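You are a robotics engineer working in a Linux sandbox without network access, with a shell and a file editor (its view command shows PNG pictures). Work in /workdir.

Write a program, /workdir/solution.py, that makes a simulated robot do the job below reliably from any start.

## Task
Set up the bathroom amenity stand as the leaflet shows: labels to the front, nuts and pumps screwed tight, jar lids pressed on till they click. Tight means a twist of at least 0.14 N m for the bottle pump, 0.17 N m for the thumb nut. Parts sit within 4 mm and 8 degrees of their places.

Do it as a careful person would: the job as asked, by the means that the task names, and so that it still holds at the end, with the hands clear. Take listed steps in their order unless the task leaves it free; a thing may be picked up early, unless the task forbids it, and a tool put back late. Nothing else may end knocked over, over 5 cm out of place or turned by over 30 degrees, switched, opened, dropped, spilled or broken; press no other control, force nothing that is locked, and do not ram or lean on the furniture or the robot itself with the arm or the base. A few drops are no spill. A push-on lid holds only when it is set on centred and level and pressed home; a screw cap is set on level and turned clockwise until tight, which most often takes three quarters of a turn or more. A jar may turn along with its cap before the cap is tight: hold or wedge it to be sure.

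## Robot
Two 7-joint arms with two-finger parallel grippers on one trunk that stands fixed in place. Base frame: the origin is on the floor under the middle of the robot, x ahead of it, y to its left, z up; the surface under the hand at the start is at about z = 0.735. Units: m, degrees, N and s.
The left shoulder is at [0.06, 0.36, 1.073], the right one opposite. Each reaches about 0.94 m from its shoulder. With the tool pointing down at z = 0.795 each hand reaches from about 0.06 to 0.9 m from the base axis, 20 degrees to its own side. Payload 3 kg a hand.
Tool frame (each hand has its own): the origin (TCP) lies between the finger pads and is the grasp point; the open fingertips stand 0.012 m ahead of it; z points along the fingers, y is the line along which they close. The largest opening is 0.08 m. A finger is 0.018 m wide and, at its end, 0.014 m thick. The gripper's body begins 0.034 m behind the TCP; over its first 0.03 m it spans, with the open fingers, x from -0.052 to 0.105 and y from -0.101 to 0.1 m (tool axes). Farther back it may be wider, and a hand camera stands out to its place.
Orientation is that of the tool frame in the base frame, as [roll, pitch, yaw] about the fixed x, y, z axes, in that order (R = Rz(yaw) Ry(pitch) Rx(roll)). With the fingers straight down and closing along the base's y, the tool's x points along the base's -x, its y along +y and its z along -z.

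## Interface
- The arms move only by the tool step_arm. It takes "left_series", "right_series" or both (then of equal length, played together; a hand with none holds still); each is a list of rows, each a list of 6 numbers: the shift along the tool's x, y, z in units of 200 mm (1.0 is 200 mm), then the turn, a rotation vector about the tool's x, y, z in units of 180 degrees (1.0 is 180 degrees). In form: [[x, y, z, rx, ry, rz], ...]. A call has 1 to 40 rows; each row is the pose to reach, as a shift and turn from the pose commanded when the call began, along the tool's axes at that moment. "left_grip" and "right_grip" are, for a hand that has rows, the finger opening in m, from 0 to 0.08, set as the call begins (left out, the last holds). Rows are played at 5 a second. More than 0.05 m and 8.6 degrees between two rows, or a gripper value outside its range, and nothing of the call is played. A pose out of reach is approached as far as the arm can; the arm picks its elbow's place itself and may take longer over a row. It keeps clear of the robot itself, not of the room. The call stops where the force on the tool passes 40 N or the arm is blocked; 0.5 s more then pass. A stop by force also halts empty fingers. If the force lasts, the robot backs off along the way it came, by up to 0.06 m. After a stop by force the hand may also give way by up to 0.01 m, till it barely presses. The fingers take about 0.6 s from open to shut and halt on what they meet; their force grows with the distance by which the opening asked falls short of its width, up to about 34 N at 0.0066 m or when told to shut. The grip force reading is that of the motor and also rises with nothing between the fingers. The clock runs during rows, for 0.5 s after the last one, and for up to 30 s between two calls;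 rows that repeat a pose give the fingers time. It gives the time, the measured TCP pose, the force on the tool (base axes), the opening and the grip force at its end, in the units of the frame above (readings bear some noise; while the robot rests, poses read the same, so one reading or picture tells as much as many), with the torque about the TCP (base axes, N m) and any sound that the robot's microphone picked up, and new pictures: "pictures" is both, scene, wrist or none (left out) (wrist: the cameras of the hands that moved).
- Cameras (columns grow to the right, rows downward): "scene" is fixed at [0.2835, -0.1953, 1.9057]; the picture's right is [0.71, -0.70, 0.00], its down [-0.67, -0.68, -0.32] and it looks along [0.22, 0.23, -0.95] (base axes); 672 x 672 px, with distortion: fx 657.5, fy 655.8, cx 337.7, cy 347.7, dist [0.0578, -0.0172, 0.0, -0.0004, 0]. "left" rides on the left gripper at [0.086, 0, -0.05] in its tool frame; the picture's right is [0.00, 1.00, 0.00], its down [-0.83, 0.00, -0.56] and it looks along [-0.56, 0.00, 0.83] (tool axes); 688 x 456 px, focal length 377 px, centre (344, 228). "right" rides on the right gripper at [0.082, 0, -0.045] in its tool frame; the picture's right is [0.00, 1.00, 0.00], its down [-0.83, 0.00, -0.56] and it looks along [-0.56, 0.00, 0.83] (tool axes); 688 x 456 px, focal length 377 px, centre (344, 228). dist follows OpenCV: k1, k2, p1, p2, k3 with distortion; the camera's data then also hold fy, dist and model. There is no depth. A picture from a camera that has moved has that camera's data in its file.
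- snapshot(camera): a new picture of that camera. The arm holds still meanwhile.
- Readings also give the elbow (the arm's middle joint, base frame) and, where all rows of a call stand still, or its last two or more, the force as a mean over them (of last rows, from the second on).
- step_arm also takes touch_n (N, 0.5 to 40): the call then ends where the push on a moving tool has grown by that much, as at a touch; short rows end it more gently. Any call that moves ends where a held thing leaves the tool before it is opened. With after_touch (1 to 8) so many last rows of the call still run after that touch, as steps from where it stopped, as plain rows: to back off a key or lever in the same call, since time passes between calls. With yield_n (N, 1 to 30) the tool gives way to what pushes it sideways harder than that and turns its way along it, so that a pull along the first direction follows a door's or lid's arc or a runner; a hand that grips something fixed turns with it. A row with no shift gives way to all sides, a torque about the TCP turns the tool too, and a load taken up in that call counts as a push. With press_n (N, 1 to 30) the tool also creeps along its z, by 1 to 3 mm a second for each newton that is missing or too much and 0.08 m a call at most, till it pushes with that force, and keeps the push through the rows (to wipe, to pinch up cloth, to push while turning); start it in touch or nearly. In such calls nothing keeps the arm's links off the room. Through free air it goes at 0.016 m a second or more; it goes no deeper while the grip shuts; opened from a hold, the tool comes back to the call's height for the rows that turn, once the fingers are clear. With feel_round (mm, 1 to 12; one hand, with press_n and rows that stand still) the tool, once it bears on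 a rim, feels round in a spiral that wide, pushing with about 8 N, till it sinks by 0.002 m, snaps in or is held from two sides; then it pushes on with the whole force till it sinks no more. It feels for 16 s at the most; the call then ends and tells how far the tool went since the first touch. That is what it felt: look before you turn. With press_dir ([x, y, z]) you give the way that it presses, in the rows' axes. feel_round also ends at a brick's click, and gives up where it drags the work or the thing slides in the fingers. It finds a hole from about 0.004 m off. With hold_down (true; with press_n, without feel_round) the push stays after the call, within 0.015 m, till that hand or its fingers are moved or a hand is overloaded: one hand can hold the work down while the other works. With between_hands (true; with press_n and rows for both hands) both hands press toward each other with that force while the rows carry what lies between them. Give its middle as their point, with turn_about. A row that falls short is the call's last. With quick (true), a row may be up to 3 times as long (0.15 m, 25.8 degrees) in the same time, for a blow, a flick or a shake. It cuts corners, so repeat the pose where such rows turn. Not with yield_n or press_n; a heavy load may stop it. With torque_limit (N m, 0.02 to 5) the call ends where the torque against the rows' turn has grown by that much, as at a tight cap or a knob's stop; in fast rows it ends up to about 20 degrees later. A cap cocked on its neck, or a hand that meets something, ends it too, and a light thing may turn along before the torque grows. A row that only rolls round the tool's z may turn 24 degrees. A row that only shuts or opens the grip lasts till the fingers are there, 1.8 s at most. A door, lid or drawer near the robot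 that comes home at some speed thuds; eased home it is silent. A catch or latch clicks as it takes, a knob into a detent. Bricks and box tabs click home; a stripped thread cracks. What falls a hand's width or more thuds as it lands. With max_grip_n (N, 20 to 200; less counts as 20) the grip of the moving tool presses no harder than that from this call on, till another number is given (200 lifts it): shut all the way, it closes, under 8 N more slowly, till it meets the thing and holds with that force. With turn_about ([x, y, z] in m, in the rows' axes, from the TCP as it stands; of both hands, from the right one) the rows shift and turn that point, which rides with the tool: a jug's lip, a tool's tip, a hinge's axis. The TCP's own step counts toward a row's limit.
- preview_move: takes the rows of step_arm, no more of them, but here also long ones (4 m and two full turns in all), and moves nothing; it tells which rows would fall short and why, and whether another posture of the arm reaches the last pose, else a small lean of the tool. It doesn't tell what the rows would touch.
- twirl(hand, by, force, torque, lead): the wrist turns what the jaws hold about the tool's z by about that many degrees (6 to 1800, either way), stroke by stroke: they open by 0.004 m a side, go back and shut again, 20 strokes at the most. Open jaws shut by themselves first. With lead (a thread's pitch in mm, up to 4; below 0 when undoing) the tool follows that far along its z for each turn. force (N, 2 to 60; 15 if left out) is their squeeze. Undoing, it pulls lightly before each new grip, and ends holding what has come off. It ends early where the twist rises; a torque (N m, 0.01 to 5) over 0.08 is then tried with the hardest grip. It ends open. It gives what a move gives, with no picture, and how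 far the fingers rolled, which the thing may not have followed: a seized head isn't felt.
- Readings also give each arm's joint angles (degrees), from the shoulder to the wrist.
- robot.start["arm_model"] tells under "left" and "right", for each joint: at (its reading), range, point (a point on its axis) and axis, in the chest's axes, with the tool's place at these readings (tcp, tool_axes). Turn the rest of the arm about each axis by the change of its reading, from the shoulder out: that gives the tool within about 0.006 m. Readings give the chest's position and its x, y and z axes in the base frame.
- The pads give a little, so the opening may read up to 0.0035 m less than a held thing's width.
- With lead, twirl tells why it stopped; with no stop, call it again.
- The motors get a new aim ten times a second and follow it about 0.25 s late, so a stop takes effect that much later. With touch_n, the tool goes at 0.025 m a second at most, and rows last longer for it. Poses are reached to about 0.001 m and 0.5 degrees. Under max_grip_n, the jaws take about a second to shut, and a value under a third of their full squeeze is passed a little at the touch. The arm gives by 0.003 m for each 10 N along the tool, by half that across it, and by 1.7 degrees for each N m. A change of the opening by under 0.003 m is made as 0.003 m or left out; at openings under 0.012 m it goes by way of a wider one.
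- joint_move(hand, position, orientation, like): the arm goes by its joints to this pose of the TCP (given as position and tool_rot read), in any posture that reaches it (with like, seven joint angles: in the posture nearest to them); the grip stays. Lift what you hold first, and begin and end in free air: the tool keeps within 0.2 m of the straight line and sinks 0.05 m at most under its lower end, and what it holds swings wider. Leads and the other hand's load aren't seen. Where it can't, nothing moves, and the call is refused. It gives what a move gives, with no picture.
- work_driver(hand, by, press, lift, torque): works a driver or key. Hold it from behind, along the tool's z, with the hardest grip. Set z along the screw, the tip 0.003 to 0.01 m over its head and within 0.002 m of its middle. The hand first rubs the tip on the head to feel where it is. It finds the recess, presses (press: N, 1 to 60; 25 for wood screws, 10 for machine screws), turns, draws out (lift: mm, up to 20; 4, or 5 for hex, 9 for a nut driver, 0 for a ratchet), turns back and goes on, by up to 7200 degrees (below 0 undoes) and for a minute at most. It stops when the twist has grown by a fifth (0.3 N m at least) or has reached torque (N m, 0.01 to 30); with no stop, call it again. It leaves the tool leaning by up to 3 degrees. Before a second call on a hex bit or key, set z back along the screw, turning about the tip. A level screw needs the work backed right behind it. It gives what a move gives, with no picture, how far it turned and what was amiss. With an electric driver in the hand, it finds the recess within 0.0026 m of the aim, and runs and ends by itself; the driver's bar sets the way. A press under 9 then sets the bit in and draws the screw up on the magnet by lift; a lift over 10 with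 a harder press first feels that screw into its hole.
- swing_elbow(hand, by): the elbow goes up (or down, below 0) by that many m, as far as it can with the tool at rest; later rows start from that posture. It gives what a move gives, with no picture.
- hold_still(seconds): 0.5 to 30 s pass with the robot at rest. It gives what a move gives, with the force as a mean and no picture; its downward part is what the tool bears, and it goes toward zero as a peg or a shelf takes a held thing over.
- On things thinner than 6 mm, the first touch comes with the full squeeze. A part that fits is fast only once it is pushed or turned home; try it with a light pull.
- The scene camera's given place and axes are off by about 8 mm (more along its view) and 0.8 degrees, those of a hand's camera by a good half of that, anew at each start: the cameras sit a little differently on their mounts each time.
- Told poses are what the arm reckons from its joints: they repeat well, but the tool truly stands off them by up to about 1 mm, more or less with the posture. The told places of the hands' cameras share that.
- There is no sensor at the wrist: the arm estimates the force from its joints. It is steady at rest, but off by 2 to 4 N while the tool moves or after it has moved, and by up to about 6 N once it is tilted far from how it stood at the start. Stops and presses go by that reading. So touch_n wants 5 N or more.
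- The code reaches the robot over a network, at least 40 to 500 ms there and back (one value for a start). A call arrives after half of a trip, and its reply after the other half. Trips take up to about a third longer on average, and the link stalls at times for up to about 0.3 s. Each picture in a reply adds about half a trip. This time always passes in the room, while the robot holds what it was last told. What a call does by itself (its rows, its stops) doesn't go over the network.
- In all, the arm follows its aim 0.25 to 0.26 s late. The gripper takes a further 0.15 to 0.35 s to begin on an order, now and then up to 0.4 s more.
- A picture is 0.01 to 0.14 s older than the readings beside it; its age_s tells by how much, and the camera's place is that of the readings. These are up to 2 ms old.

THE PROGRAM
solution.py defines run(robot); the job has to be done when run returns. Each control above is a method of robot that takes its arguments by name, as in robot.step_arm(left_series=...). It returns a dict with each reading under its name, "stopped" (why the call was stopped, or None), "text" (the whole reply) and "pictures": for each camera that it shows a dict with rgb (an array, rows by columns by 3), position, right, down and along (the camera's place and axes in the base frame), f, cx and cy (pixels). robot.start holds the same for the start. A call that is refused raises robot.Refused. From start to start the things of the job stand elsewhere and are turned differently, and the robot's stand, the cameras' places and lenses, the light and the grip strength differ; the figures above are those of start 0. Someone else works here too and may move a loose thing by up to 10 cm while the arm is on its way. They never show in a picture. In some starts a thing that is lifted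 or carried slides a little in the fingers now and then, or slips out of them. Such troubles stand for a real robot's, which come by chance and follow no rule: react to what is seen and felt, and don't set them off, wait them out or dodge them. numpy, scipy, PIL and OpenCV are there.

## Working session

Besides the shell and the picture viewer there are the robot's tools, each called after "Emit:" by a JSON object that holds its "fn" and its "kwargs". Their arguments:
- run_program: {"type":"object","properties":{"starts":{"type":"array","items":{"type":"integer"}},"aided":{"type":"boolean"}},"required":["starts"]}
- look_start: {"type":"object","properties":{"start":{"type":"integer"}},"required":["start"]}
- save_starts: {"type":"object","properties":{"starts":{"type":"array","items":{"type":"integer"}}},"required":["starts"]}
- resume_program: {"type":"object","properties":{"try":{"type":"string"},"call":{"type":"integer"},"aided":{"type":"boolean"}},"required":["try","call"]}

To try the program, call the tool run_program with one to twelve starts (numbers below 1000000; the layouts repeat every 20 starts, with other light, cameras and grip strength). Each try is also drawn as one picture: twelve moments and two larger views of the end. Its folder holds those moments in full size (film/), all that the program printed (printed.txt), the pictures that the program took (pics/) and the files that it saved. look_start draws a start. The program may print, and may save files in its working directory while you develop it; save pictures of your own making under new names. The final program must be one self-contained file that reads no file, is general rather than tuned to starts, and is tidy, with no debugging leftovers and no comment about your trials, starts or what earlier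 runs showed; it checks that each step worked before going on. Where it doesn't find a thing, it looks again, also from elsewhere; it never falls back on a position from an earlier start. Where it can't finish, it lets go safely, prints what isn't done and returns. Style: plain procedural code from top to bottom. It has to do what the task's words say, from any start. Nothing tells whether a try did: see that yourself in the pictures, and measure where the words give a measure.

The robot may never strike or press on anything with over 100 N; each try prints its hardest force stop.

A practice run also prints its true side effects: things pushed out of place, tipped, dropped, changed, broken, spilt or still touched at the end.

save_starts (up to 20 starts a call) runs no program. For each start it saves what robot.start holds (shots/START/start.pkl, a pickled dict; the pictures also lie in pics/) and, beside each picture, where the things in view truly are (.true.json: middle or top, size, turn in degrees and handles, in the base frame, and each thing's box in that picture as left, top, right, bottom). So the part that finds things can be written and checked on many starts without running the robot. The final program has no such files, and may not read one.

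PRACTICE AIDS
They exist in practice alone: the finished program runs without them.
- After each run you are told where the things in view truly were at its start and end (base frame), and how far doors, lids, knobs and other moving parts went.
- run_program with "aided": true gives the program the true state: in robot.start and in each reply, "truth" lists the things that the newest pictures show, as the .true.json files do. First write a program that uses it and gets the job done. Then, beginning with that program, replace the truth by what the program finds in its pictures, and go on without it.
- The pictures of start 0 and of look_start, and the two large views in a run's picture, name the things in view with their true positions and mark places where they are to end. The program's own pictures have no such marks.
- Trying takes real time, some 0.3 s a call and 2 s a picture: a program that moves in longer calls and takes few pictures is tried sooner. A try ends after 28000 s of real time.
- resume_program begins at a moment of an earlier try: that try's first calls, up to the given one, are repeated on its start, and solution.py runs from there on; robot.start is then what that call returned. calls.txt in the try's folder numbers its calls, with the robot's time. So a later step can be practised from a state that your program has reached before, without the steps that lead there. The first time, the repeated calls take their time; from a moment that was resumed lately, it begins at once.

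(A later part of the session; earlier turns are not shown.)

```bash
cd /workdir/src; cat b_arm.py
```

```text
# ---------------------------------------------------------------- the arms

ROLL_RANGE = {"left": (-209, 119), "right": (-119, 209)}
LENS, LENS_AXIS = np.array([86.0, 0.0, -50.0]), np.array([-0.563, 0.0, 0.826])
FINGER = shell([block(-9, 9, 0, 14, -7, 12.5), block(-10.5, 10.5, 1, 17, -22, -7),
                block(-13, 13, 1, 26, -34, -22)], 4.7)
PALM = shell([block(-20, 20, -103, 103, -110, -34, 6), block(-53, -28, -18, 18, -82, -44),
              block(-14, 14, -14, 14, -14, 14, place=pose(96, 0, -65, pitch=-34)),
              block(-35, 35, -5, 5, -5, 5, place=pose(55, 0, -83, pitch=-24))], 9)
CUFF = shell([block(-45, 45, -45, 97, -160, -106, 25), block(-6, 6, -105, -45, -135, -106)], 14)


def hand_points(width):
    """Points on the hand in the tool's frame, and how far each has to keep from things."""
    finger = FINGER + [0, width / 2, 0]
    points = np.vstack([finger, finger * [1, -1, 1], PALM, CUFF])
    return points, np.repeat([0.7, 2.0, 5.0], [2 * len(FINGER), len(PALM), len(CUFF)])


def posture(hand, tools):
    """How the arm would stand at these tool poses, with its elbow up."""
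    shoulder = moved(inv(arms[hand]["stand"]), arms[hand]["shoulder"][None])[0]
    along, point = tools[..., :3, 2], tools[..., :3, 3]

    def across(vector, axis):
        return vector - dot(vector, axis)[..., None] * axis

    outward = unit((point - shoulder) * [1, 1, 0])
    offset = unit(across(outward, along))
    for _ in range(5):
        wrist = point - 207 * along - 88 * offset
        span, line = norm(wrist - shoulder), unit(wrist - shoulder)
        bend = np.arccos(np.clip((393 ** 2 + span ** 2 - 327 ** 2) / (2 * 393 * span), -1, 1)) + 0.211
        forearm = line * np.cos(bend)[..., None] - unit(across(UP, line)) * np.sin(bend)[..., None]
        offset = unit(across(forearm + 0.25 * outward, along))
    back = -tools[..., :3, 0]
    roll = np.degrees(np.arctan2(dot(np.cross(back, offset), along), dot(back, offset)))
    middle, side, level = np.mean(ROLL_RANGE[hand]), np.cross(offset, along), unit(np.cross(UP, forearm))
    return dict(wrist=wrist, forearm=forearm, side=side, span=span,
                wring=np.degrees(np.arctan2(dot(np.cross(side, level), forearm), dot(side, level))),
                roll=(roll - middle + 180) % 360 - 180 + middle,
                fold=np.degrees(np.arctan2(dot(forearm, offset), dot(forearm, along))),
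                twist=angle(offset, across(outward, along)))


def lean_cost(lean):
    return lean / 25 + (lean / 60) ** 2


def strain(hand, tools):
    """Cost of holding the tool at these poses; infinite where the arm can't."""
    arm = posture(hand, tools)
    lean = angle(tools[..., :3, 2], -UP)
    spare = np.minimum(arm["roll"] - ROLL_RANGE[hand][0], ROLL_RANGE[hand][1] - arm["roll"])
    able = (arm["span"] < 713) & (arm["span"] > 270) & (spare > 10 + 0.15 * lean) \
        & (arm["fold"] > 0.3 * lean - 3) & (arm["twist"] < 70)
    cost = lean_cost(lean) + np.maximum(arm["span"] - 690, 0) / 25 + np.maximum(45 - spare, 0) / 25 \
        + np.maximum(20 - arm["fold"], 0) / 20
    return np.where(able, cost, np.inf)


def blocks_of(name, place):
    return [(place @ own, half, corner) for own, half, corner in KINDS[things[name]["kind"]]["blocks"]]


def part_blocks(without=()):
    """The blocks of all parts whose places are known."""
    return [piece for name, thing in things.items() if thing["pose"] is not None and name not in without
            for piece in blocks_of(name, thing["pose"])]


def obstacles(hand, without=(), more=()):
    """Everything that this hand could run into, as a bundle that begins with the tops."""
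    idle = moved(inv(arms[hand]["stand"]), rest_point(other(hand))[None])[0]
    idle_arm = block(-450, 60, -110, 135, -15, 500, place=pose(*idle))
    return bundle(TOPS + FIXTURES + WALLS + part_blocks(without) + [idle_arm] + list(more))


def gaps(hand, tool, body, blocks):
    """Spare room between each block and the arm, whose hand and load are given as body."""
    points, needs = moved(tool, body[0]), body[1]
    arm = posture(hand, tool)
    wrist, side, forearm, axis = arm["wrist"], arm["side"], arm["forearm"], tool[:3, 2]
    balls = np.array([tool[:3, 3] - 185 * axis, tool[:3, 3] - 245 * axis, wrist, wrist + 45 * side,
                      wrist + 80 * side, wrist + 72 * side - 80 * forearm,
                      wrist + 55 * side - 160 * forearm, wrist - 250 * forearm, points.mean(0)])
    reach = norm(points - balls[-1]).max()
    clear = distances(blocks, balls) - [58, 58, 66, 62, 58, 55, 55, 70, reach]
    near = clear[:, -1] < 25
    clear[near, -1] = (distances([part[near] for part in blocks], points) - needs).min(1)
    return clear.min(1)


def other(hand):
    return "left" if hand == "right" else "right"


def rest_point(hand):
    """Where an idle hand waits, in the base frame."""
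    return arms[hand]["shoulder"] + [370, 0, -10]


def reading(hand, name):
    return link["reply"][f"{hand}_{name}"]


def told_pose(hand):
    axes = Rotation.from_euler("xyz", reading(hand, "tool_rot"), degrees=True).as_matrix()
    return frame(axes, 1000 * np.array(reading(hand, "position")))


def tool_pose(hand):
    return inv(arms[hand]["stand"]) @ told_pose(hand)


def opening(hand):
    return 1000 * reading(hand, "gripper_width")


def roll_of(hand):
    return reading(hand, "joint angles")[6] * (1 if hand == "left" else -1)


def play(hand, steps, width=None, **options):
    """Plays steps (shift and rotation vector in the tool's axes) and tells why they stopped."""
    options[f"{hand}_series"] = (np.array(steps, float) / [200, 200, 200, 180, 180, 180]).tolist()
    if width is not None:
        options[f"{hand}_grip"] = float(np.clip(width, 0, 80)) / 1000
    link["reply"] = link["robot"].step_arm(**options)
    link["heard"] += link["reply"]["text"].partition("heard:")[2].partition("\n")[0]
    log_call(hand, steps, width, options)  # DEV
    return link["reply"]["stopped"]


def follow(hand, path, width=None, picture=False, **options):
    """Moves through these poses, in as many calls as it takes; tells why it stopped."""
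    for _ in range(len(path) // 12 + 4):
        if not path:
            return None
        start = tool_pose(hand)
        path = between(start, path[0], 48, 8.4) + path[1:]
        steps = [as_step(inv(start) @ place) for place in path[:40]]
        count = next((i for i, step in enumerate(steps) if norm(step[3:]) > 150), len(steps))
        path = path[count:]
        if picture and not path:
            options["pictures"] = "wrist"
        stopped = play(hand, steps[:count], width, **options)
        if stopped:
            return stopped
    return "the arm doesn't follow" if path else None


def roll(hand, degrees, shift=(0, 0, 0), rate=23.5, **options):
    """Turns the tool about its own axis, clockwise as seen from behind, and shifts it along its axes."""
    count = max(1, int(np.ceil(abs(degrees) / rate)))
    return play(hand, np.arange(1, count + 1)[:, None] / count * np.r_[shift, 0, 0, degrees], **options)


def square_elbow(hand):
    """Brings an elbow that has drifted sideways back up, in small swings that leave the tool in place."""
    for _ in range(6):
        joints, arm = np.array(reading(hand, "joint angles")), posture(hand, tool_pose(hand))
        if abs(joints[2]) < 10:
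            break
        sign = 1 if hand == "left" else -1
        square = np.array([joints[0] + joints[2] * np.cos(np.radians(joints[1])), joints[1], 0, joints[3],
                           sign * arm["wring"], joints[5], sign * arm["roll"]])
        like = joints + (square - joints) * min(1, 20 / abs(joints[2]))
        link["reply"] = link["robot"].joint_move(hand=hand, position=reading(hand, "position"),
                                                 orientation=reading(hand, "tool_rot"), like=like.tolist())
        log_elbow(hand, joints, square)  # DEV
        if abs(reading(hand, "joint angles")[2] - joints[2]) < 3:
            break


def between(start, goal, shift=45.0, turn=8.0, laps=0):
    """Even steps from start to goal; laps adds whole turns about the vertical."""
    change = Rotation.from_matrix(goal[:3, :3] @ start[:3, :3].T)
    quaternion = change.as_quat(canonical=True)
    yaw = np.degrees(2 * np.arctan2(quaternion[2], quaternion[3])) + 360 * laps
    tip = (Rotation.from_rotvec(-yaw * UP, degrees=True) * change).as_rotvec(degrees=True)
    way = goal[:3, 3] - start[:3, 3]
    count = int(max(1, np.ceil(norm(way) / shift), np.ceil((abs(yaw) + norm(tip)) / turn)))
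    parts = np.arange(1, count + 1)[:, None] / count
    turns = Rotation.from_rotvec(parts * yaw * UP, degrees=True) \
        * Rotation.from_rotvec(parts * tip, degrees=True)
    return list(frame(turns.as_matrix() @ start[:3, :3], start[:3, 3] + parts * way))


def swing(hand, start, goal):
    """Steps from start to goal that turn the way the last joint allows, or None."""
    for laps in (0, 1, -1):
        path = between(start, goal, laps=laps)
        arm = posture(hand, np.array([start] + path))
        if np.abs(np.diff(arm["roll"])).max() < 90 and arm["span"][1:].max() < 716 \
                and arm["span"][1:].min() > 240 and arm["twist"][1:].max() < 80:
            return path
    return None


def load_points(hand, width):
    """Like hand_points, with the thing in the hand added."""
    points, needs = hand_points(width)
    if arms[hand]["holds"]:
        name, grip = arms[hand]["holds"], arms[hand]["grip"]
        load = moved(inv(grip), shell(KINDS[things[name]["kind"]]["blocks"], 7))
        points, needs = np.vstack([points, load]), np.r_[needs, np.full(len(load), 1.0)]
    return points, needs


def route(hand, goal, width):
    """The way to the goal in two parts: up as far as is needed and across, then down. Or None."""
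    start, blocks = tool_pose(hand), obstacles(hand, [arms[hand]["holds"]])
    body = load_points(hand, width)
    base = max(min(start[2, 3], 170), goal[2, 3])
    if not arms[hand]["holds"] and norm((goal - start)[:2, 3]) > 40:
        base = max(base, 150)
    inward = unit((moved(inv(arms[hand]["stand"]), rest_point(hand)[None])[0] - start[:3, 3]) * [1, 1, 0])
    best, best_merit = None, -np.inf
    for detour in (False, True):
        for rise in (0, 25, 50, 80, 120, 170):
            first, last = (shifted(end, UP * max(base + rise - end[2, 3], 0)) for end in (start, goal))
            corners = [first, last]
            if detour:
                pivot = first[:3, 3] + 150 * inward
                corners[1:1] = [frame(first[:3, :3], pivot), frame(last[:3, :3], pivot)]
            legs = [swing(hand, a, b) for a, b in zip(corners, corners[1:])]
            if None in legs:
                continue
            across = [first] + sum(legs, [])
            room = min(gaps(hand, place, body, blocks).min() for place in across)
            merit = min(room, 18) - 0.03 * rise - 3 * detour
            if room > 0 and merit > best_merit:
                up = between(start, first, 35) + [first] if first[2, 3] > start[2, 3] + 1 else []
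                down = between(last, goal, 35) + [goal]
                best, best_merit = (up + sum((leg + leg[-1:] for leg in legs), [])[:-1], down), merit
            if best_merit > 18 - 0.03 * rise - 3 * detour - 0.7:
                return best
    return best


def travel(hand, goal, width=None, picture=False):
    """Brings the tool to the goal through free air, after the other hand has made way."""
    if not arms[other(hand)]["resting"]:
        rest(other(hand))
    arms[hand]["resting"] = False
    go(hand, goal, width, picture)


def go(hand, goal, width=None, picture=False):
    way = route(hand, goal, max(opening(hand), width or 0))
    if way is None:
        raise RuntimeError(f"no free way for the {hand} hand")
    stopped = follow(hand, way[0], width)
    if not stopped:
        square_elbow(hand)
        stopped = follow(hand, way[1], picture=picture)
    miss = as_step(inv(goal) @ tool_pose(hand))
    if stopped or norm(miss[:3]) > 6 or norm(miss[3:]) > 4:
        raise RuntimeError(f"the {hand} hand didn't arrive: {stopped}")


def rest(hand):
    go(hand, inv(arms[hand]["stand"]) @ pose(*rest_point(hand)) @ DOWN)
    arms[hand]["resting"] = True


def wake(robot):
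    """Takes the first readings and draws both hands back to where they wait."""
    link.update(robot=robot, reply=robot.start, heard="", rooms={}, aim=None)
    chest = 1000 * np.array(robot.start["chest position"])
    for hand in ROLL_RANGE:
        arms[hand] = dict(shoulder=chest + 1000 * np.array(robot.start["arm_model"][hand]["point"][0]),
                          stand=np.eye(4), mount=np.eye(4), holds=None, grip=None, resting=True,
                          gain=np.ones(3, np.float32), failed=[])
    for hand in ROLL_RANGE:
        start, goal = tool_pose(hand), pose(*rest_point(hand)) @ DOWN
        back = frame(start[:3, :3], [goal[0, 3], start[1, 3], goal[2, 3]])
        follow(hand, between(start, back) + between(back, goal), 80)
        square_elbow(hand)
```

```bash
cd /workdir/src; cat d_vision.py
```

```text
# ---------------------------------------------------------------- finding the parts

# Each colour is a stroke in the plane of log(red / green) and log(green / blue): its two ends and
# its width, then the mean and spread of the log of its brightness.
COLOURS = {
    "white": ((0.0, 0.07), (0.08, 0.19), 0.04, 4.85, 0.35),
    "black": ((-0.02, 0.0), (0.12, 0.25), 0.07, 3.05, 0.35),
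    "orange": ((0.56, 0.75), (0.72, 1.25), 0.08, 3.9, 0.5),
    "green": ((-0.2, 0.55), (-0.8, 0.48), 0.09, 3.8, 0.5),
    "purple": ((0.33, -0.15), (0.34, -0.6), 0.08, 4.0, 0.5),
    "blue": ((-0.15, -0.16), (-0.36, -0.28), 0.06, 4.2, 0.4),
    "pink": ((0.47, 0.03), (0.53, 0.22), 0.07, 4.3, 0.4),
    "teal": ((-0.3, 0.13), (-1.05, 0.02), 0.08, 3.8, 0.45),
    "brass": ((0.25, 1.1), (0.45, 1.6), 0.12, 4.0, 0.55),
    "tan": ((0.3, 0.66), (0.45, 0.8), 0.06, 4.5, 0.45),
    "yellow": ((0.09, 0.65), (0.18, 0.97), 0.05, 4.55, 0.45),
    "wood": ((0.13, 0.33), (0.26, 0.52), 0.04, 4.6, 0.5),
    "table": ((-0.1, -0.01), (-0.19, -0.08), 0.035, 4.6, 0.45),
    "slate": ((-0.07, 0.0), (-0.01, 0.05), 0.035, 4.2, 0.45),
}
SHAPE_DATA = {}


def shape_data(kind):
    """Points on a kind's skin with their normals, areas and paint, and its middle and size."""
    if kind not in SHAPE_DATA:
        solids, random = KINDS[kind]["solids"], np.random.default_rng(0)
        hulls = [ConvexHull(solid) for solid in solids]
        faces = np.vstack([solid[hull.simplices] for solid, hull in zip(solids, hulls)])
        normals = np.vstack([hull.equations[:, :3] for hull in hulls])
        areas = np.cumsum(norm(np.cross(faces[:, 1] - faces[:, 0], faces[:, 2] - faces[:, 0])))
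        chosen = np.searchsorted(areas, (np.arange(220) + 0.5) / 220 * areas[-1])
        points = (random.dirichlet([1, 1, 1], 220)[..., None] * faces[chosen]).sum(1)
        normals = normals[chosen]
        label = (points >= LABEL[0] - 0.1).all(1) & (points <= LABEL[2] + 0.1).all(1) & (kind == "bottle")
        white = label | (points[:, 2] < -0.5) | ((normals[:, 2] > 0.9) & (kind == "jar")
                                                 & (norm(points[:, :2]) < 18.5))
        middle = points[points[:, 2] > -0.5].mean(0) * UP
        SHAPE_DATA[kind] = dict(points=points, normals=normals, white=white, middle=middle,
                                size=norm(points[points[:, 2] > -0.5] - middle).max())
    return SHAPE_DATA[kind]


def middle_of(kind, place):
    return moved(place, shape_data(kind)["middle"][None])[..., 0, :]


def colour_map(view, colour):
    """How likely each point of the half-size picture is to have this colour."""
    if "colours" not in view:
        small = cv2.resize(view["rgb"], None, fx=0.5, fy=0.5, interpolation=cv2.INTER_AREA)
        level = np.log(small * arms[view["hand"]]["gain"] + 6)
        tint, light, odds = level[..., :2] - level[..., 1:], level.mean(2), {}
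        for name, (one, two, width, mean, spread) in COLOURS.items():
            way = np.subtract(two, one)
            off = tint - one - np.clip((tint - one) @ way / (way @ way), 0, 1)[..., None] * way
            square = dot(off, off) / width ** 2 + ((light - mean) / spread) ** 2
            odds[name] = (1 + square / 6) ** -4.5 / (width * (norm(way) + 2.5 * width) * spread)
        total = sum(odds.values()) + 0.05
        odds["metal"] = odds["white"] + odds["slate"] + odds["black"]
        view["colours"] = {name: (odd / total).astype(np.float32) for name, odd in odds.items()}
    return view["colours"][colour]


def outline(view, kind, place, screen):
    """Points of the thing that should lie on edges in the view, with the edges' normals there."""
    camera = camera_pose(view)
    seen_from, eye = inv(camera) @ place, camera[:3, 3]
    if middle_of(kind, seen_from)[2] < 30:
        return np.zeros((0, 3)), np.zeros((0, 2)), 1
    loops = []
    for solid in KINDS[kind]["solids"]:
        spots = pixels(view, moved(seen_from, solid)).astype(np.float32)
        loops.append(solid[cv2.convexHull(spots, returnPoints=False)[:, 0]])
    covers = [pixels(view, moved(seen_from, loop)) for loop in loops]
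    loops += [line for line, facing in KINDS[kind]["lines"]
              if unit(inv(seen_from)[:3, 3] - line.mean(0)) @ facing > 0.25]
    points, normals = [], []
    for index, loop in enumerate(loops):
        loop = np.vstack([loop, loop[:1]])
        spots = pixels(view, moved(seen_from, loop))
        run = np.r_[0, np.cumsum(norm(np.diff(spots, axis=0)) + 1e-6)]
        marks = np.arange(0.5, run[-1], max(3, run[-1] / 150))
        side = np.searchsorted(run, marks) - 1
        part = ((marks - run[side]) / np.diff(run)[side])[:, None]
        found = loop[side] + part * (loop[side + 1] - loop[side])
        bare = np.ones(len(found), bool)
        for number, cover in enumerate(covers):
            if number != index < len(covers):
                inward = unit(np.roll(cover, -1, 0) - cover)[:, ::-1] * [-1, 1]
                bare &= dot(pixels(view, moved(seen_from, found))[:, None] - cover, inward).min(1) < -1
        points.append(found[bare])
        normals.append((unit(spots[side + 1] - spots[side])[:, ::-1] * [1, -1])[bare])
    points, normals = np.vstack(points), np.vstack(normals)
    shown = in_picture(view, pixels(view, moved(seen_from, points)))
    shown &= ~hidden(moved(place, points), eye, screen)
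    return points[shown], normals[shown], max(len(points), 1)


def edge_matches(view, kind, place, screen, reach):
    """For each point of the outline: how far the picture's nearest edge lies off, and how strong it is."""
    points, normals, count = outline(view, kind, place, screen)
    if len(points) < 8:
        return None
    if "root" not in view:
        view["root"] = 12 * np.sqrt(view["rgb"] * arms[view["hand"]]["gain"] + 2)
    local = moved(inv(camera_pose(view)) @ place, points)
    offsets, change = slopes(view["root"], pixels(view, local), normals, reach)
    offset, height = peaks(offsets, norm(change) * np.exp(-0.5 * (offsets / (1.2 * reach)) ** 2))
    return dict(points=points, local=local, normals=normals, offset=offset, height=height,
                share=len(points) / count)


def fit_pose(name, place, views, reaches, sigma=(20, 20, 20, 20, 20, 20), anchor=None):
    """Moves the thing's outline on to the edges in the views.

    sigma tells how far it is likely to move along and about the axes of anchor.
    """
    kind, change = things[name]["kind"], np.zeros(6)
    anchor = pose(*middle_of(kind, place)) if anchor is None else anchor
    offset, stiffness = inv(anchor) @ place, 1 / np.square(sigma, dtype=float)
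    blocks = [screens(view, name) for view in views]
    for reach in reaches:
        rows, gaps_px, weights = [], [], []
        for view, screen in zip(views, blocks):
            match = edge_matches(view, kind, place, screen, reach)
            if match is None:
                continue
            local, normals = match["local"], match["normals"]
            pull = view["focal"] / local[:, 2:] * np.c_[normals, -dot(normals, local[:, :2]) / local[:, 2]]
            pull = pull @ (inv(anchor) @ camera_pose(view))[:3, :3].T
            arm = moved(inv(anchor) @ place, match["points"]) - change[:3]
            rows.append(np.c_[pull, np.radians(np.cross(arm, pull))])
            gaps_px.append(match["offset"])
            weights.append(np.clip(match["height"] / 4 - 0.5, 0, 1) * min(1, 60 / len(local)))
        if not rows:
            break
        rows, gaps_px, weights, step = np.vstack(rows), np.hstack(gaps_px), np.hstack(weights), np.zeros(6)
        for scale in (reach, reach / 2, reach / 3, reach / 4):
            weight = weights / (1 + ((gaps_px - rows @ step) / scale) ** 2) / (0.5 + 0.25 * reach) ** 2
            step = np.linalg.solve(rows.T * weight @ rows + np.diag(stiffness),
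                                   rows.T @ (weight * gaps_px) - stiffness * change)
        change = change + step
        place = anchor @ nudge(change) @ offset
    return place


def agreement(name, place, view):
    """How well the view bears out this pose, from 0 to 1, and what share of the thing it shows."""
    kind, screen = things[name]["kind"], screens(view, name)
    match = edge_matches(view, kind, place, screen, 3)
    if match is None:
        return 0.0, 0.0
    edges = np.mean(np.clip(match["height"] / 3 - 0.6, 0, 1) * (np.abs(match["offset"]) < 1.3))
    data, camera = shape_data(kind), camera_pose(view)
    skin = moved(place, data["points"])
    spots = pixels(view, moved(inv(camera), skin))
    weight = np.maximum(dot(data["normals"] @ place[:3, :3].T, unit(camera[:3, 3] - skin)), 0) ** 2
    weight *= in_picture(view, spots) & ~hidden(skin, camera[:3, 3], screen)
    own, white = (sample(colour_map(view, colour), spots / 2) for colour in (things[name]["colour"], "white"))
    paint = weight @ np.where(data["white"], 1 - own, own) / (weight.sum() + 1e-6)
    return edges * min(1.0, 0.25 + paint), match["share"]


def support(name, place, views):
    """The agreement of several views, each counted by the share of the thing that it shows."""
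    marks = np.array([agreement(name, place, view) for view in views])
    return marks[:, 0] @ marks[:, 1] / max(marks[:, 1].sum(), 0.6)


def is_round(kind):
    return len(KINDS[kind]["yaws"]) > 2


def tipped(up):
    """The least turn that makes this direction point up."""
    axis = np.cross(up, UP) + [0, 1e-6, 0]
    return nudge(np.r_[0, 0, 0, angle(up, UP) * axis / norm(axis)])


def levelled(kind, place, limit):
    """The pose tipped to the nearest way in which the thing rests, if that is within the limit."""
    place = unspun(kind, place)
    top = max((place[:3, :3] @ way[2, :3] for way in [np.eye(4)] + KINDS[kind]["rests"]), key=lambda up: up[2])
    middle = pose(*middle_of(kind, place))
    return middle @ tipped(top) @ inv(middle) @ place if angle(top, UP) < limit else None


def unspun(kind, place):
    """The pose of a round thing, turned about its own axis till its y axis is level."""
    if not is_round(kind) or abs(place[2, 2]) > 0.999:
        return place
    return place @ pose(yaw=np.degrees(np.arctan2(-place[2, 1], -place[2, 0])))


def lowest(kind, place):
    return moved(place, np.vstack(KINDS[kind]["solids"]))[:, 2].min()


def height_over_ground(name, place):
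    """How far the thing's underside is above the seat, top or holder that would bear it."""
    kind, way = things[name]["kind"], (place - things[name]["goal"])[:3, 3]
    if kind not in CAPS and norm(way[:2]) < 5 and place[2, 2] > 0.9:
        return way[2]
    points = np.vstack(KINDS[kind]["solids"])
    points = moved(place, points[points[:, 2] > -0.5])
    level = points[:, 2].min()
    sole = points[points[:, 2] < level + 0.5]
    sole = (sole + np.linspace(0, 1, 15)[:, None, None] * (sole.mean(0) - sole)).reshape(-1, 3)
    tops = [middle[2, 3] + half[2] for middle, half, corner in TOPS + FIXTURES[4:]
            if distances(bundle([(middle, half * [1, 1, 99], corner)]), sole).min() < -2]
    return level - max([top for top in tops if top < level + 12], default=0)


def refine(name, place, views, reaches=(8, 6, 4, 3, 2)):
    """Fits the pose both freely and as resting flat; gives the better mark and its pose."""
    kind = things[name]["kind"]
    free = fit_pose(name, place, views, reaches)
    choices = [(0.0, free)]
    for start, again in ((place, reaches), (free, (4, 3, 2))):
        flat = levelled(kind, start, 14)
        if flat is not None:
            drop = height_over_ground(name, flat)
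            grounded = abs(drop) < 7
            flat = fit_pose(name, shifted(flat, -UP * drop * grounded), views, again,
                            (20, 20, 0.2 if grounded else 3, 0.05, 0.05, 20))
            choices.append((0.06 if grounded else 0.03, flat))
    marks = [support(name, choice, views) + bonus + 0.06 * round(choice[2, 2]) - misfit(name, choice)
             for bonus, choice in choices]
    return max(marks), unspun(kind, choices[np.argmax(marks)][1])


def colour_seeds(name, views, near, count):
    """Points, as low and high corner give the region, at which the views show the thing's colour."""
    kind, (low, high) = things[name]["kind"], near
    size = min(shape_data(kind)["size"], 40)
    grid = np.mgrid[low[0]:high[0]:7.0, low[1]:high[1]:7.0, 8:120:10.0].reshape(3, -1).T
    grid = grid[(grid[:, 2] < 70) | (kind in ("pump", "bar", "nut"))]
    grid = grid[(distances(bundle(WALLS), grid).min(0) > -15) & (grid[:, 0] > -375)]
    votes, voters = np.zeros(len(grid)), np.zeros(len(grid))
    for view in views:
        local = moved(inv(camera_pose(view)), grid)
        spots, chart = pixels(view, local), colour_map(view, things[name]["colour"])
        shown = in_picture(view, spots) & (norm(local) < 560) & (local[:, 2] > 60)
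        shown[shown] = ~hidden(grid[shown], camera_pose(view)[:3, 3], above_tops(screens(view, name)))
        if not shown.any():
            continue
        radius = 0.5 * size * view["focal"] / np.median(local[shown, 2])
        blob = cv2.GaussianBlur(chart, (0, 0), 0.45 * radius) - cv2.GaussianBlur(chart, (0, 0), 1.3 * radius)
        values = np.zeros(len(grid))
        for part in np.array_split(np.flatnonzero(shown), len(grid) // 30000 + 1):
            values[part] = sample(blob, spots[part] / 2) if len(part) else 0
        votes, voters = votes + values, voters + shown
    votes /= voters + 0.7
    others = part_blocks([name])
    seeds = []
    for index in np.argsort(-votes)[:3000]:
        if len(seeds) == count or votes[index] < 0.04:
            break
        if all(norm(grid[index] - seed) > 0.9 * size for seed in seeds) and \
                (not others or distances(bundle(others), grid[index][None]).min() > 0):
            seeds.append(grid[index])
    return seeds


def colour_poses(name, seed, views):
    """Poses round the seed in which the thing best covers its colour in the views, best first."""
    kind, random = things[name]["kind"], np.random.default_rng(1)
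    data, patches = shape_data(kind), []
    for view in views:
        camera = camera_pose(view)
        local = moved(inv(camera), seed[None])[0]
        half = (data["size"] + 25) * view["focal"] * norm(local) / local[2] ** 2
        corner, pitch = pixels(view, local) - half, half / 24
        spots = corner + pitch * np.mgrid[:49, :49][::-1].transpose(1, 2, 0).reshape(-1, 2)
        rays = unit(np.c_[(spots - view["centre"]) / view["focal"], np.ones(len(spots))])
        fronts = moved(camera, rays * (norm(local) - min(data["size"], 30)))
        shown = in_picture(view, spots) & ~hidden(fronts, camera[:3, 3], above_tops(screens(view, name)))
        own, white = (sample(colour_map(view, colour), spots / 2) for colour in (things[name]["colour"], "white"))
        patch = np.c_[own - 0.3, 0.7 * white - 0.7 * own] * shown[:, None]
        patches.append((view, inv(camera), corner, pitch, patch.reshape(49, 49, 2).astype(np.float32)))

    def cover(places):
        total = np.zeros(len(places))
        for view, inverse, corner, pitch, patch in patches:
            seen_from = (inverse @ places).astype(np.float32)
            points = moved(seen_from, data["points"].astype(np.float32))
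            facing = -dot(data["normals"].astype(np.float32) @ seen_from[:, :3, :3].transpose(0, 2, 1), unit(points))
            values = sample(patch, (pixels(view, points) - corner) / pitch)
            total += dot(np.maximum(facing, 0), np.where(data["white"], values[..., 1], values[..., 0]))
        sunk = -moved(places, data["points"])[..., 2].min(1)
        return total / len(patches) / 55 - np.maximum(sunk - 1, 0) / 40

    standing = [pose(yaw=yaw) for yaw in range(0, max(360 // len(KINDS[kind]["yaws"]), 60), 30)]
    lying = [pose(yaw=yaw) @ way for way in KINDS[kind]["rests"] if way[2, 2] > -0.5 for yaw in ROUND[::2]]
    places = pose(*seed) @ np.array(standing + lying) @ pose(*-data["middle"])
    for shift, yaw, tilt, keep in ((8, 10, 3, 24), (5, 9, 7, 12), (3, 6, 6, 8), (2, 4, 4, 6), (1.3, 3, 3, 6)):
        steps = random.normal(size=(len(places), 600 // len(places), 6)) * [shift, shift, shift, tilt, tilt, yaw]
        steps[..., :2] *= max(1, data["size"] / 45)
        steps[:, 0] = 0
        middles = frame(np.tile(np.eye(3), (len(places), 1, 1)), middle_of(kind, places))[:, None]
        trials = middles @ nudge(steps.reshape(-1, 6)).reshape(*steps.shape[:2], 4, 4) @ inv(middles) @ places[:, None]
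        marks = cover(trials.reshape(-1, 4, 4)).reshape(steps.shape[:2])
        order = np.argsort(-marks.max(1))[:keep]
        places = trials[order, marks.argmax(1)[order]]
    return places


def best_views(views, point, name, count=4):
    """The views that show this point best."""
    def merit(view):
        camera = camera_pose(view)
        local = moved(inv(camera), point[None])
        probes = point + np.mgrid[-1:2, -1:2, 0:2].reshape(3, -1).T * [18, 18, 12]
        shown = in_picture(view, pixels(view, moved(inv(camera), probes)))
        return (shown & ~hidden(probes, camera[:3, 3], screens(view, name))).mean() * 300 / (norm(local[0]) + 100)

    ranked = sorted(((merit(view), index) for index, view in enumerate(views)), reverse=True)
    return [views[index] for mark, index in ranked[:count] if mark > 0.2]


def search(name, views, near, hints=()):
    """The pose that the views bear out best, among the hints and in the region, and its mark."""
    best = (0.0, None)
    for hint in hints:
        chosen = best_views(views, middle_of(things[name]["kind"], hint), name)
        if chosen:
            best = max(best, refine(name, hint, chosen), key=lambda found: found[0])
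    for seed in colour_seeds(name, views, near, 5) if best[0] < 0.6 else []:
        chosen = best_views(views, seed, name)
        for place in colour_poses(name, seed, chosen) if chosen else []:
            best = max(best, refine(name, place, chosen), key=lambda found: found[0])
        if best[0] > 0.75:
            break
    return best


def misfit(name, place):
    """A deduction for a pose in which the thing floats or sits inside something else."""
    data, others = shape_data(things[name]["kind"]), part_blocks([name, things[name]["base"]])
    skin = moved(place, data["points"])
    core = moved(place, (data["points"] + data["middle"]) / 2)
    sunk = -distances(bundle(TOPS[:2] + WALLS[:3]), skin).min()
    shared = (distances(bundle(others), core).min(0) < 0).mean() if others else 0
    afloat = distances(bundle(TOPS + FIXTURES + part_blocks([name])), skin).min()
    return np.clip((sunk - 4) / 30, 0, 0.5) + np.clip((afloat - 5) / 30, 0, 0.5) + shared


def face_label(name, place, views):
    """Turns a bottle's pose so that its label is where the views have it; tells if they leave no doubt."""
    grid, odds = patch(-22, range(-14, 15, 7), range(27, 60, 8)), np.zeros(4)
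    for view in views:
        camera, screen = camera_pose(view), screens(view, name)
        for side in range(4):
            turned = place @ pose(yaw=90 * side)
            points = moved(turned, grid)
            spots = pixels(view, moved(inv(camera), points))
            shown = in_picture(view, spots) & ~hidden(points, camera[:3, 3], screen)
            facing = -turned[:3, 0] @ unit(camera[:3, 3] - points.mean(0))
            if facing > 0.15 and shown.sum() > 5:
                own, white = (np.mean(sample(colour_map(view, colour), spots[shown] / 2))
                              for colour in (things[name]["colour"], "white"))
                odds[side] += min(1, 3 * facing) * np.sqrt(shown.mean()) * (0.2 + white - 1.5 * own)
    first, second = np.argsort(-odds)[:2]
    log("label", name, odds)  # DEV
    return place @ pose(yaw=90 * first), odds[first] - odds[second] > 0.35



def print_shown(kind, place, view, screen):
    """How clearly the view shows the thing's hole or lettering where this pose has it."""
    camera, total = camera_pose(view), 0.0
    for light, dark, facing in PRINTS.get(kind, []):
        points = moved(place, np.vstack([light, dark]))
        spots = pixels(view, moved(inv(camera), points))
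        shown = in_picture(view, spots) & ~hidden(points, camera[:3, 3], screen)
        reds = sample(view["rgb"], spots)[:, 0] + 6
        contrast = np.clip(np.log(reds[:len(light)].mean() / reds[len(light):].mean()), 0, 0.8) - 0.35
        square = (place[:3, :3] @ facing) @ unit(camera[:3, 3] - points.mean(0))
        total += np.clip(3 * square - 0.6, 0, 1) * (shown.mean() > 0.9) * contrast
    return total


def right_way_up(name, place, views):
    """The pose, or that with top and foot swapped, as the views have it; tells if they leave no doubt."""
    kind = things[name]["kind"]
    twin = place @ pose(z=np.vstack(KINDS[kind]["solids"])[:, 2].max(), roll=180)
    choices = [refine(name, start, views) for start in (place, twin)]
    odds = [mark + sum(print_shown(kind, choice, view, screens(view, name)) for view in views)
            for mark, choice in choices]
    log("way up", name, [round(mark, 2) for mark, _ in choices], np.array(odds))  # DEV
    return choices[np.argmax(odds)][1], abs(odds[0] - odds[1]) > 0.2


def turned_right(name, place, views):
    """Settles the turns that hardly change a thing's outline; tells if the views leave no doubt."""
    kind = things[name]["kind"]
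    if kind == "bottle":
        return face_label(name, place, views)
    if kind == "pump":
        turns = [place @ pose(yaw=yaw) for yaw in range(0, 360, 9)]
        return refine(name, max(turns, key=lambda turned: support(name, turned, views)), views)[1], True
    if kind not in ("bar", "soap") and (things[name]["fell"] or place[2, 2] < 0.7):
        return right_way_up(name, place, views)
    return place, True
```

```bash
cd /workdir/src; cat c_camera.py; cat dev.sh build.sh; cat ../dev/ed.py
```

```text
# ---------------------------------------------------------------- cameras


def take_view(hand):
    """The picture of the last reply, with what is needed to measure in it."""
    picture = link["reply"]["pictures"][hand]
    axes = Rotation.from_matrix(np.c_[picture["right"], picture["down"], picture["along"]]).as_matrix()
    view = dict(hand=hand, told=frame(axes, 1000 * np.array(picture["position"])),
                tool=told_pose(hand), width=opening(hand), focal=picture["f"],
                centre=np.array([picture["cx"], picture["cy"]]) - 0.5)
    view["load"] = (arms[hand]["holds"], arms[hand]["grip"])
    view["rgb"] = cv2.GaussianBlur(np.asarray(picture["rgb"], np.float32), (0, 0), 0.7)
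    log_view(view, picture)  # DEV
    return view


def camera_pose(view):
    arm = arms[view["hand"]]
    return inv(arm["stand"]) @ view["told"] @ arm["mount"]


def pixels(view, points):
    """Where points that are given in the camera's frame show in the picture."""
    return view["centre"] + view["focal"] * points[..., :2] / np.maximum(points[..., 2:], 5.0)


def in_picture(view, spots):
    return (np.abs(spots - view["centre"]) < view["centre"] - 5).all(-1)


def sample(image, spots):
    flat = spots.reshape(-1, spots.shape[-2], 2).astype(np.float32)
    values = cv2.remap(image, flat, None, cv2.INTER_LINEAR, borderMode=cv2.BORDER_REPLICATE)
    return values.reshape(spots.shape[:-1] + image.shape[2:])


def slopes(image, spots, normals, reach):
    """Change of colour across an edge, at offsets of up to reach pixels from each spot."""
    offsets = np.arange(-reach - 1, reach + 1.01, 0.5)
    line = spots[:, None] + offsets[:, None] * normals[:, None]
    along = (normals[:, ::-1] * [1, -1])[:, None]
    profile = sum(sample(image, line + k * along) for k in (-1, 0, 1)) / 3
    return offsets[1:-1], profile[:, 2:] - profile[:, :-2]


def peaks(offsets, response):
    """Offset and height of the highest point of each row."""
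    top, rows = np.clip(response.argmax(1), 1, len(offsets) - 2), np.arange(len(response))
    before, height, after = (response[rows, top + k] for k in (-1, 0, 1))
    fine = 0.5 * (before - after) / np.minimum(before - 2 * height + after, -1e-9)
    return offsets[top] + 0.5 * np.clip(fine, -1, 1), height


def hidden(points, eye, blocks):
    """Tells for each point whether a block stands between it and the eye."""
    inverse, half, corner = blocks
    size = (half - 0.15 * corner[:, None] * [1, 1, 0])[:, None]
    start = moved(inverse, points + 2.5 * unit(eye - points))
    way = moved(inverse, eye[None]) - start
    way[np.abs(way) < 1e-9] = 1e-9
    low, high = (-size - start) / way, (size - start) / way
    enter, leave = np.minimum(low, high).max(-1), np.maximum(low, high).min(-1)
    return (np.maximum(enter, 0) < np.minimum(leave, 1)).any(0)


def screens(view, name=None):
    """What can hide the named thing in the view, as a bundle that begins with the tops."""
    tool, half = inv(arms[view["hand"]]["stand"]) @ view["tool"], view["width"] / 2
    blocks = [block(-depth, depth, side * (half - 0.5), side * (half + thick), z0, z1, place=tool)
              for side in (1, -1) for depth, thick, z0, z1 in ((10, 15, -10, 13.5), (14, 27, -40, -10))]
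    held, grip = view["load"]
    if held not in (None, name):
        blocks += blocks_of(held, tool @ inv(grip))
    return bundle(TOPS + FIXTURES + WALLS[:1] + blocks + part_blocks([name, held]))


def above_tops(blocks):
    return [part[len(TOPS):] for part in blocks]


def viewpoints(target, distance):
    """Tool poses from which the hand's camera looks at the target."""
    turns = np.array([pose(yaw=yaw, pitch=lean) @ DOWN
                      for yaw in range(0, 360, 20) for lean in (0, 20, -18, -34)])
    return shifted(turns, target - turns[:, :3, :3] @ (LENS + distance * LENS_AXIS))


def look(hand, target, distance, earlier=(), name=None, toward=np.zeros(3)):
    """Takes a picture of the target, or the named thing there, from another side than before.

    toward is a way in which the camera should face.
    """
    tools = np.vstack([viewpoints(target, distance), viewpoints(target, distance + 70)])
    eyes, here = moved(tools, LENS[None])[:, 0], tool_pose(hand)
    cost = 0.5 * strain(hand, tools) + np.repeat([0, 0.8], len(tools) // 2) \
        + np.abs(posture(hand, tools)["roll"] - roll_of(hand)) / 200 + norm(tools[:, :3, 3] - here[:3, 3]) / 500
    cost -= 8 * unit(target - eyes) @ toward
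    for view in earlier:
        apart = angle(eyes - target, camera_pose(view)[:3, 3] - target)
        cost += 4 * np.maximum(1 - apart / 55, 0) ** 2
    blocks, body = obstacles(hand, more=[block(-400, 500, -700, 700, -100, 115)]), hand_points(80)
    if name:
        screen = bundle(FIXTURES + WALLS[:1] + part_blocks([name]))
        probes = target + np.mgrid[-1:2, -1:2, 0:2].reshape(3, -1).T * [15, 15, 10]
        cost += [4 * hidden(probes, eye, screen).mean() for eye in eyes]
    for index in np.argsort(cost):
        if np.isfinite(cost[index]) and gaps(hand, tools[index], body, blocks).min() > 15 \
                and route(hand, tools[index], 80):
            travel(hand, tools[index], 80, picture=True)
            return take_view(hand)
    raise RuntimeError(f"the {hand} hand can't look there")


# ---------------------------------------------------------------- finding the stand


def spot_stand(view):
    """Rough pose of the stand in the base frame, from the pattern of its light pockets."""
    grey = np.log(cv2.GaussianBlur(view["rgb"].mean(2), (0, 0), 1.5) + 10)
    probes = np.array([[(x + i * (a + 5), y + j * (b + 5), SLAB)
                        for i, j in ((0, 0), (1, 0), (-1, 0), (0, 1), (0, -1))]
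                       for x, y, a, b, _ in POCKETS]).reshape(-1, 3)
    origins = np.mgrid[400:850:4.0, -350:350:4.0, 735:736].reshape(3, -1).T
    best = (-np.inf, None)
    for yaw in range(-20, 21, 2):
        spots = pixels(view, moved(inv(view["told"]), origins[:, None] + moved(pose(yaw=yaw), probes)))
        light = sample(grey, spots).reshape(len(origins), -1, 5)
        contrast = np.clip(light[..., :1] - light[..., 1:], -0.6, 0.6).mean((1, 2))
        contrast *= in_picture(view, spots).mean(1)
        if contrast.max() > best[0]:
            best = (contrast.max(), pose(*origins[contrast.argmax()], yaw))
    log("stand contrast", best[0], as_step(best[1]))  # DEV
    return best[1] if best[0] > 0.3 else None


def stand_edges(view, reach):
    """Edges of the pockets and of the slab: their points, and where and how they run in the view."""
    camera = camera_pose(view)
    eye, found = camera[:3, 3], []
    for x, y, a, b, corner in POCKETS + [SLAB_OUTLINE]:
        if corner:
            rim = ring(SLAB, a, count=32)
            outward = unit(rim * [1, 1, 0])
        else:
            steps = np.linspace(-0.85, 0.85, 8 if a < 50 else 20)
            sides = [(sign, t) for sign in (1, -1) for t in steps]
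            square = np.array(sides + [side[::-1] for side in sides])
            rim = np.c_[square * [a, b], np.full(len(square), SLAB)]
            outward = np.c_[np.trunc(square), np.zeros(len(square))]
        rim = rim + [x, y, 0]
        far = dot(eye - rim, outward) < 0
        if a < 50:
            rim[far, 2] = FLOOR
            opposite = np.where(far, SLAB, FLOOR)
            crossing = rim + (eye - rim) * ((opposite - rim[:, 2]) / (eye[2] - rim[:, 2]))[:, None]
            usable = distances(bundle([block(x - a, x + a, y - b, y + b, 0, 60, corner)]), crossing)[0] < -0.3
        else:
            usable = far
        found.append(np.c_[rim, outward, np.full(len(rim), -1 if a < 50 else 1)][usable])
    found = np.vstack(found)
    points, outward, sign = found[:, :3], found[:, 3:6], found[:, 6:]
    spots, ahead, beyond = (pixels(view, moved(inv(camera), points + 0.1 * way))
                            for way in (0, np.cross(UP, outward), outward))
    normals = unit(ahead - spots)[:, ::-1] * [1, -1]
    normals *= np.sign(dot(beyond - spots, normals))[:, None]
    offsets, change = slopes(view["rgb"], spots, normals, reach)
    offset, height = peaks(offsets, change.mean(2) * sign)
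    good = (height > 4) & in_picture(view, spots) & ~hidden(points, eye, above_tops(screens(view)))
    return points[good], (spots + offset[:, None] * normals)[good], normals[good]


def calibrate(hand, views, reaches):
    """Fits the stand's pose and the camera's seat on this hand; tells the typical miss in pixels."""
    arm = arms[hand]
    for reach in reaches:
        edges, stand = [stand_edges(view, reach) for view in views], arm["stand"]

        def misses(change):
            place, mount = stand @ nudge(change[:6]), nudge(change[6:])
            return np.concatenate([
                dot(pixels(view, moved(inv(view["told"] @ mount) @ place, points)) - spots, normals)
                for view, (points, spots, normals) in zip(views, edges)])

        def doubts(change):
            level = (stand @ nudge(change[:6]))[:2, 2]
            return np.r_[change[6:] / [5, 5, 8, 0.4, 0.4, 0.4], 400 * level, 30 * change[2]]

        best = np.r_[np.zeros(6), as_step(arm["mount"])]
        for scale in (reach, reach / 3, reach / 5):
            weight = 1 / np.hypot(misses(best), scale)
            best = least_squares(lambda change: np.r_[weight * misses(change), doubts(change)], best,
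                                 method="lm").x
        arm["stand"], arm["mount"] = stand @ nudge(best[:6]), nudge(best[6:])
    log("calibrated", hand, as_step(arm["stand"]), as_step(arm["mount"]), np.median(np.abs(misses(best))))  # DEV
    return np.median(np.abs(misses(best)))


def balance_white(hand, views):
    """Sets the gains under which the pockets' floors have their known shade."""
    floors, shades = np.array([(x, y, (FLOOR + SLAB) / 2) for x, y, *_ in POCKETS]), []
    for view in views:
        camera = camera_pose(view)
        spots = pixels(view, moved(inv(camera), floors))
        shown = in_picture(view, spots) & ~hidden(floors, camera[:3, 3], above_tops(screens(view)))
        shades.append(sample(view["rgb"], spots)[shown])
    shades = np.vstack(shades)
    lit = shades[shades.sum(1) > np.median(shades.sum(1))]
    arms[hand]["gain"] = (np.array([176, 175, 161]) / np.median(lit, 0)).astype(np.float32)
    log("gain", arms[hand]["gain"])  # DEV


def find_stand():
    """Finds the stand from above."""
    for hand, x, y in (("left", 450, 50), ("right", 450, -50), ("left", 380, 150), ("right", 380, -150)):
        home, goal = tool_pose(hand), pose(x, y, 1110) @ DOWN
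        follow(hand, between(home, goal) + [goal] * 2, picture=True)
        stand = spot_stand(take_view(hand))
        if stand is not None:
            arms[hand].update(stand=stand, resting=False)
            arms[other(hand)]["stand"] = stand
            return hand
        follow(hand, between(goal, home))
    raise RuntimeError("the stand isn't to be seen")


def measure_stand(hand):
    """Calibrates this hand's camera on the stand's pockets, seen from all sides; gives the views."""
    side, views = 1 if hand == "left" else -1, []
    for x, y in ((0, 110), (0, 10), (-20, 120), (20, 60), (0, -30)):
        views.append(look(hand, np.array([x, y * side, SLAB]), 260, views))
    if calibrate(hand, views, (20, 16, 12, 8, 5, 3, 2, 2)) > 0.4:
        raise RuntimeError("the stand's pockets can't be measured")
    balance_white(hand, views)
    return views


def feel_height(hand, views):
    """Touches the bare middle of the stand and corrects the calibration by what is felt."""
    above = pose(0, 90 if hand == "left" else -10, SLAB + 32) @ DOWN
    travel(hand, shifted(above, 70 * UP), 0)
    follow(hand, between(tool_pose(hand), above, 20) + [above] * 2)
    if follow(hand, between(above, shifted(above, -36 * UP), 1.3), touch_n=6):
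        rise = tool_pose(hand)[2, 3] - SLAB - 14
        log("height", rise)  # DEV
        if abs(rise) > 0.7:
            arms[hand]["stand"] = shifted(arms[hand]["stand"], rise * UP)
            calibrate(hand, views, (12, 6, 3, 2))
    follow(hand, between(tool_pose(hand), shifted(above, 70 * UP), 20))


def find_leaflet(views):
    """Shrinks the room that is kept free for the leaflet to where its light margin shows."""
    edge = [(y, 0, 0, -1) for y in range(-200, 201, 40)] \
        + [(213 * side, z, side, 0) for side in (1, -1) for z in (15, 30, 45, 60)]
    probes = np.array([(0, y + step * right, z + step * up) for y, z, right, up in edge for step in (-4, 6)])
    origins = np.mgrid[200:330:4.0, -200:200:5.0, 0:1].reshape(3, -1).T
    best = (0.3, None)
    for yaw in range(-14, 15, 2):
        total, count = 0.0, 6.0
        for view in views:
            points = origins[:, None] + moved(pose(yaw=yaw, pitch=30), probes)
            spots = pixels(view, moved(inv(camera_pose(view)), points))
            light, shown = np.log(sample(view["rgb"][..., 0], spots) + 10), in_picture(view, spots)[:, ::2]
            total += dot(np.clip(light[:, ::2] - light[:, 1::2], -0.6, 0.6), shown)
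            count += shown.sum(1)
        if (total / count).max() > best[0]:
            best = ((total / count).max(), pose(*origins[(total / count).argmax()], yaw, 30))
    log("leaflet", best[0], None if best[1] is None else as_step(best[1]))  # DEV
    if best[1] is not None:
        WALLS[3] = block(-4, 150, -220, 220, -100, 310, place=best[1])

#!/bin/bash
cd /workdir/src; ./build.sh [a-h]_*.py; python3 -m pyflakes ../solution.py 2>/dev/null
#!/bin/bash
# usage: build.sh part...   (dev build)   |  build.sh final
cd /workdir/src
if [ "$1" = final ]; then cat [a-h]_*.py | grep -v '# DEV$' > ../solution.py
else cat "$@" z_dev.py > ../solution.py; fi
python3 -m py_compile ../solution.py && wc -l ../solution.py
import re,sys
def sub(f,a,b,n=1):
    p=f'/workdir/src/{f}'; import glob; p=glob.glob(p+'*.py')[0]; s=open(p).read()
    assert s.count(a)>=1,(f,a[:60]); assert n==0 or s.count(a)==n,(f,a[:60],s.count(a))
    open(p,'w').write(s.replace(a,b))
def fn(f,name,new):
    import glob; p=glob.glob(f'/workdir/src/{f}*.py')[0]; s=open(p).read()
    m=re.search(r'^def '+name+r'\(.*?(?=^\S|\Z)',s[s.index('def '+name+'(') if s.startswith('def '+name+'(') else s.index('\ndef '+name+'(')+1:].replace('def '+name,'def '+name,1),re.S|re.M) if 0 else None
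    i=s.index('\ndef '+name+'(')+1; m=re.search(r'\n\S',s[i+4:]); j=i+4+m.start()+1 if m else len(s)
    tail=s[i:j]; gap=tail[len(tail.rstrip('\n')):]
    open(p,'w').write(s[:i]+(new.strip('\n')+gap if new.strip() else '')+s[j:])
```

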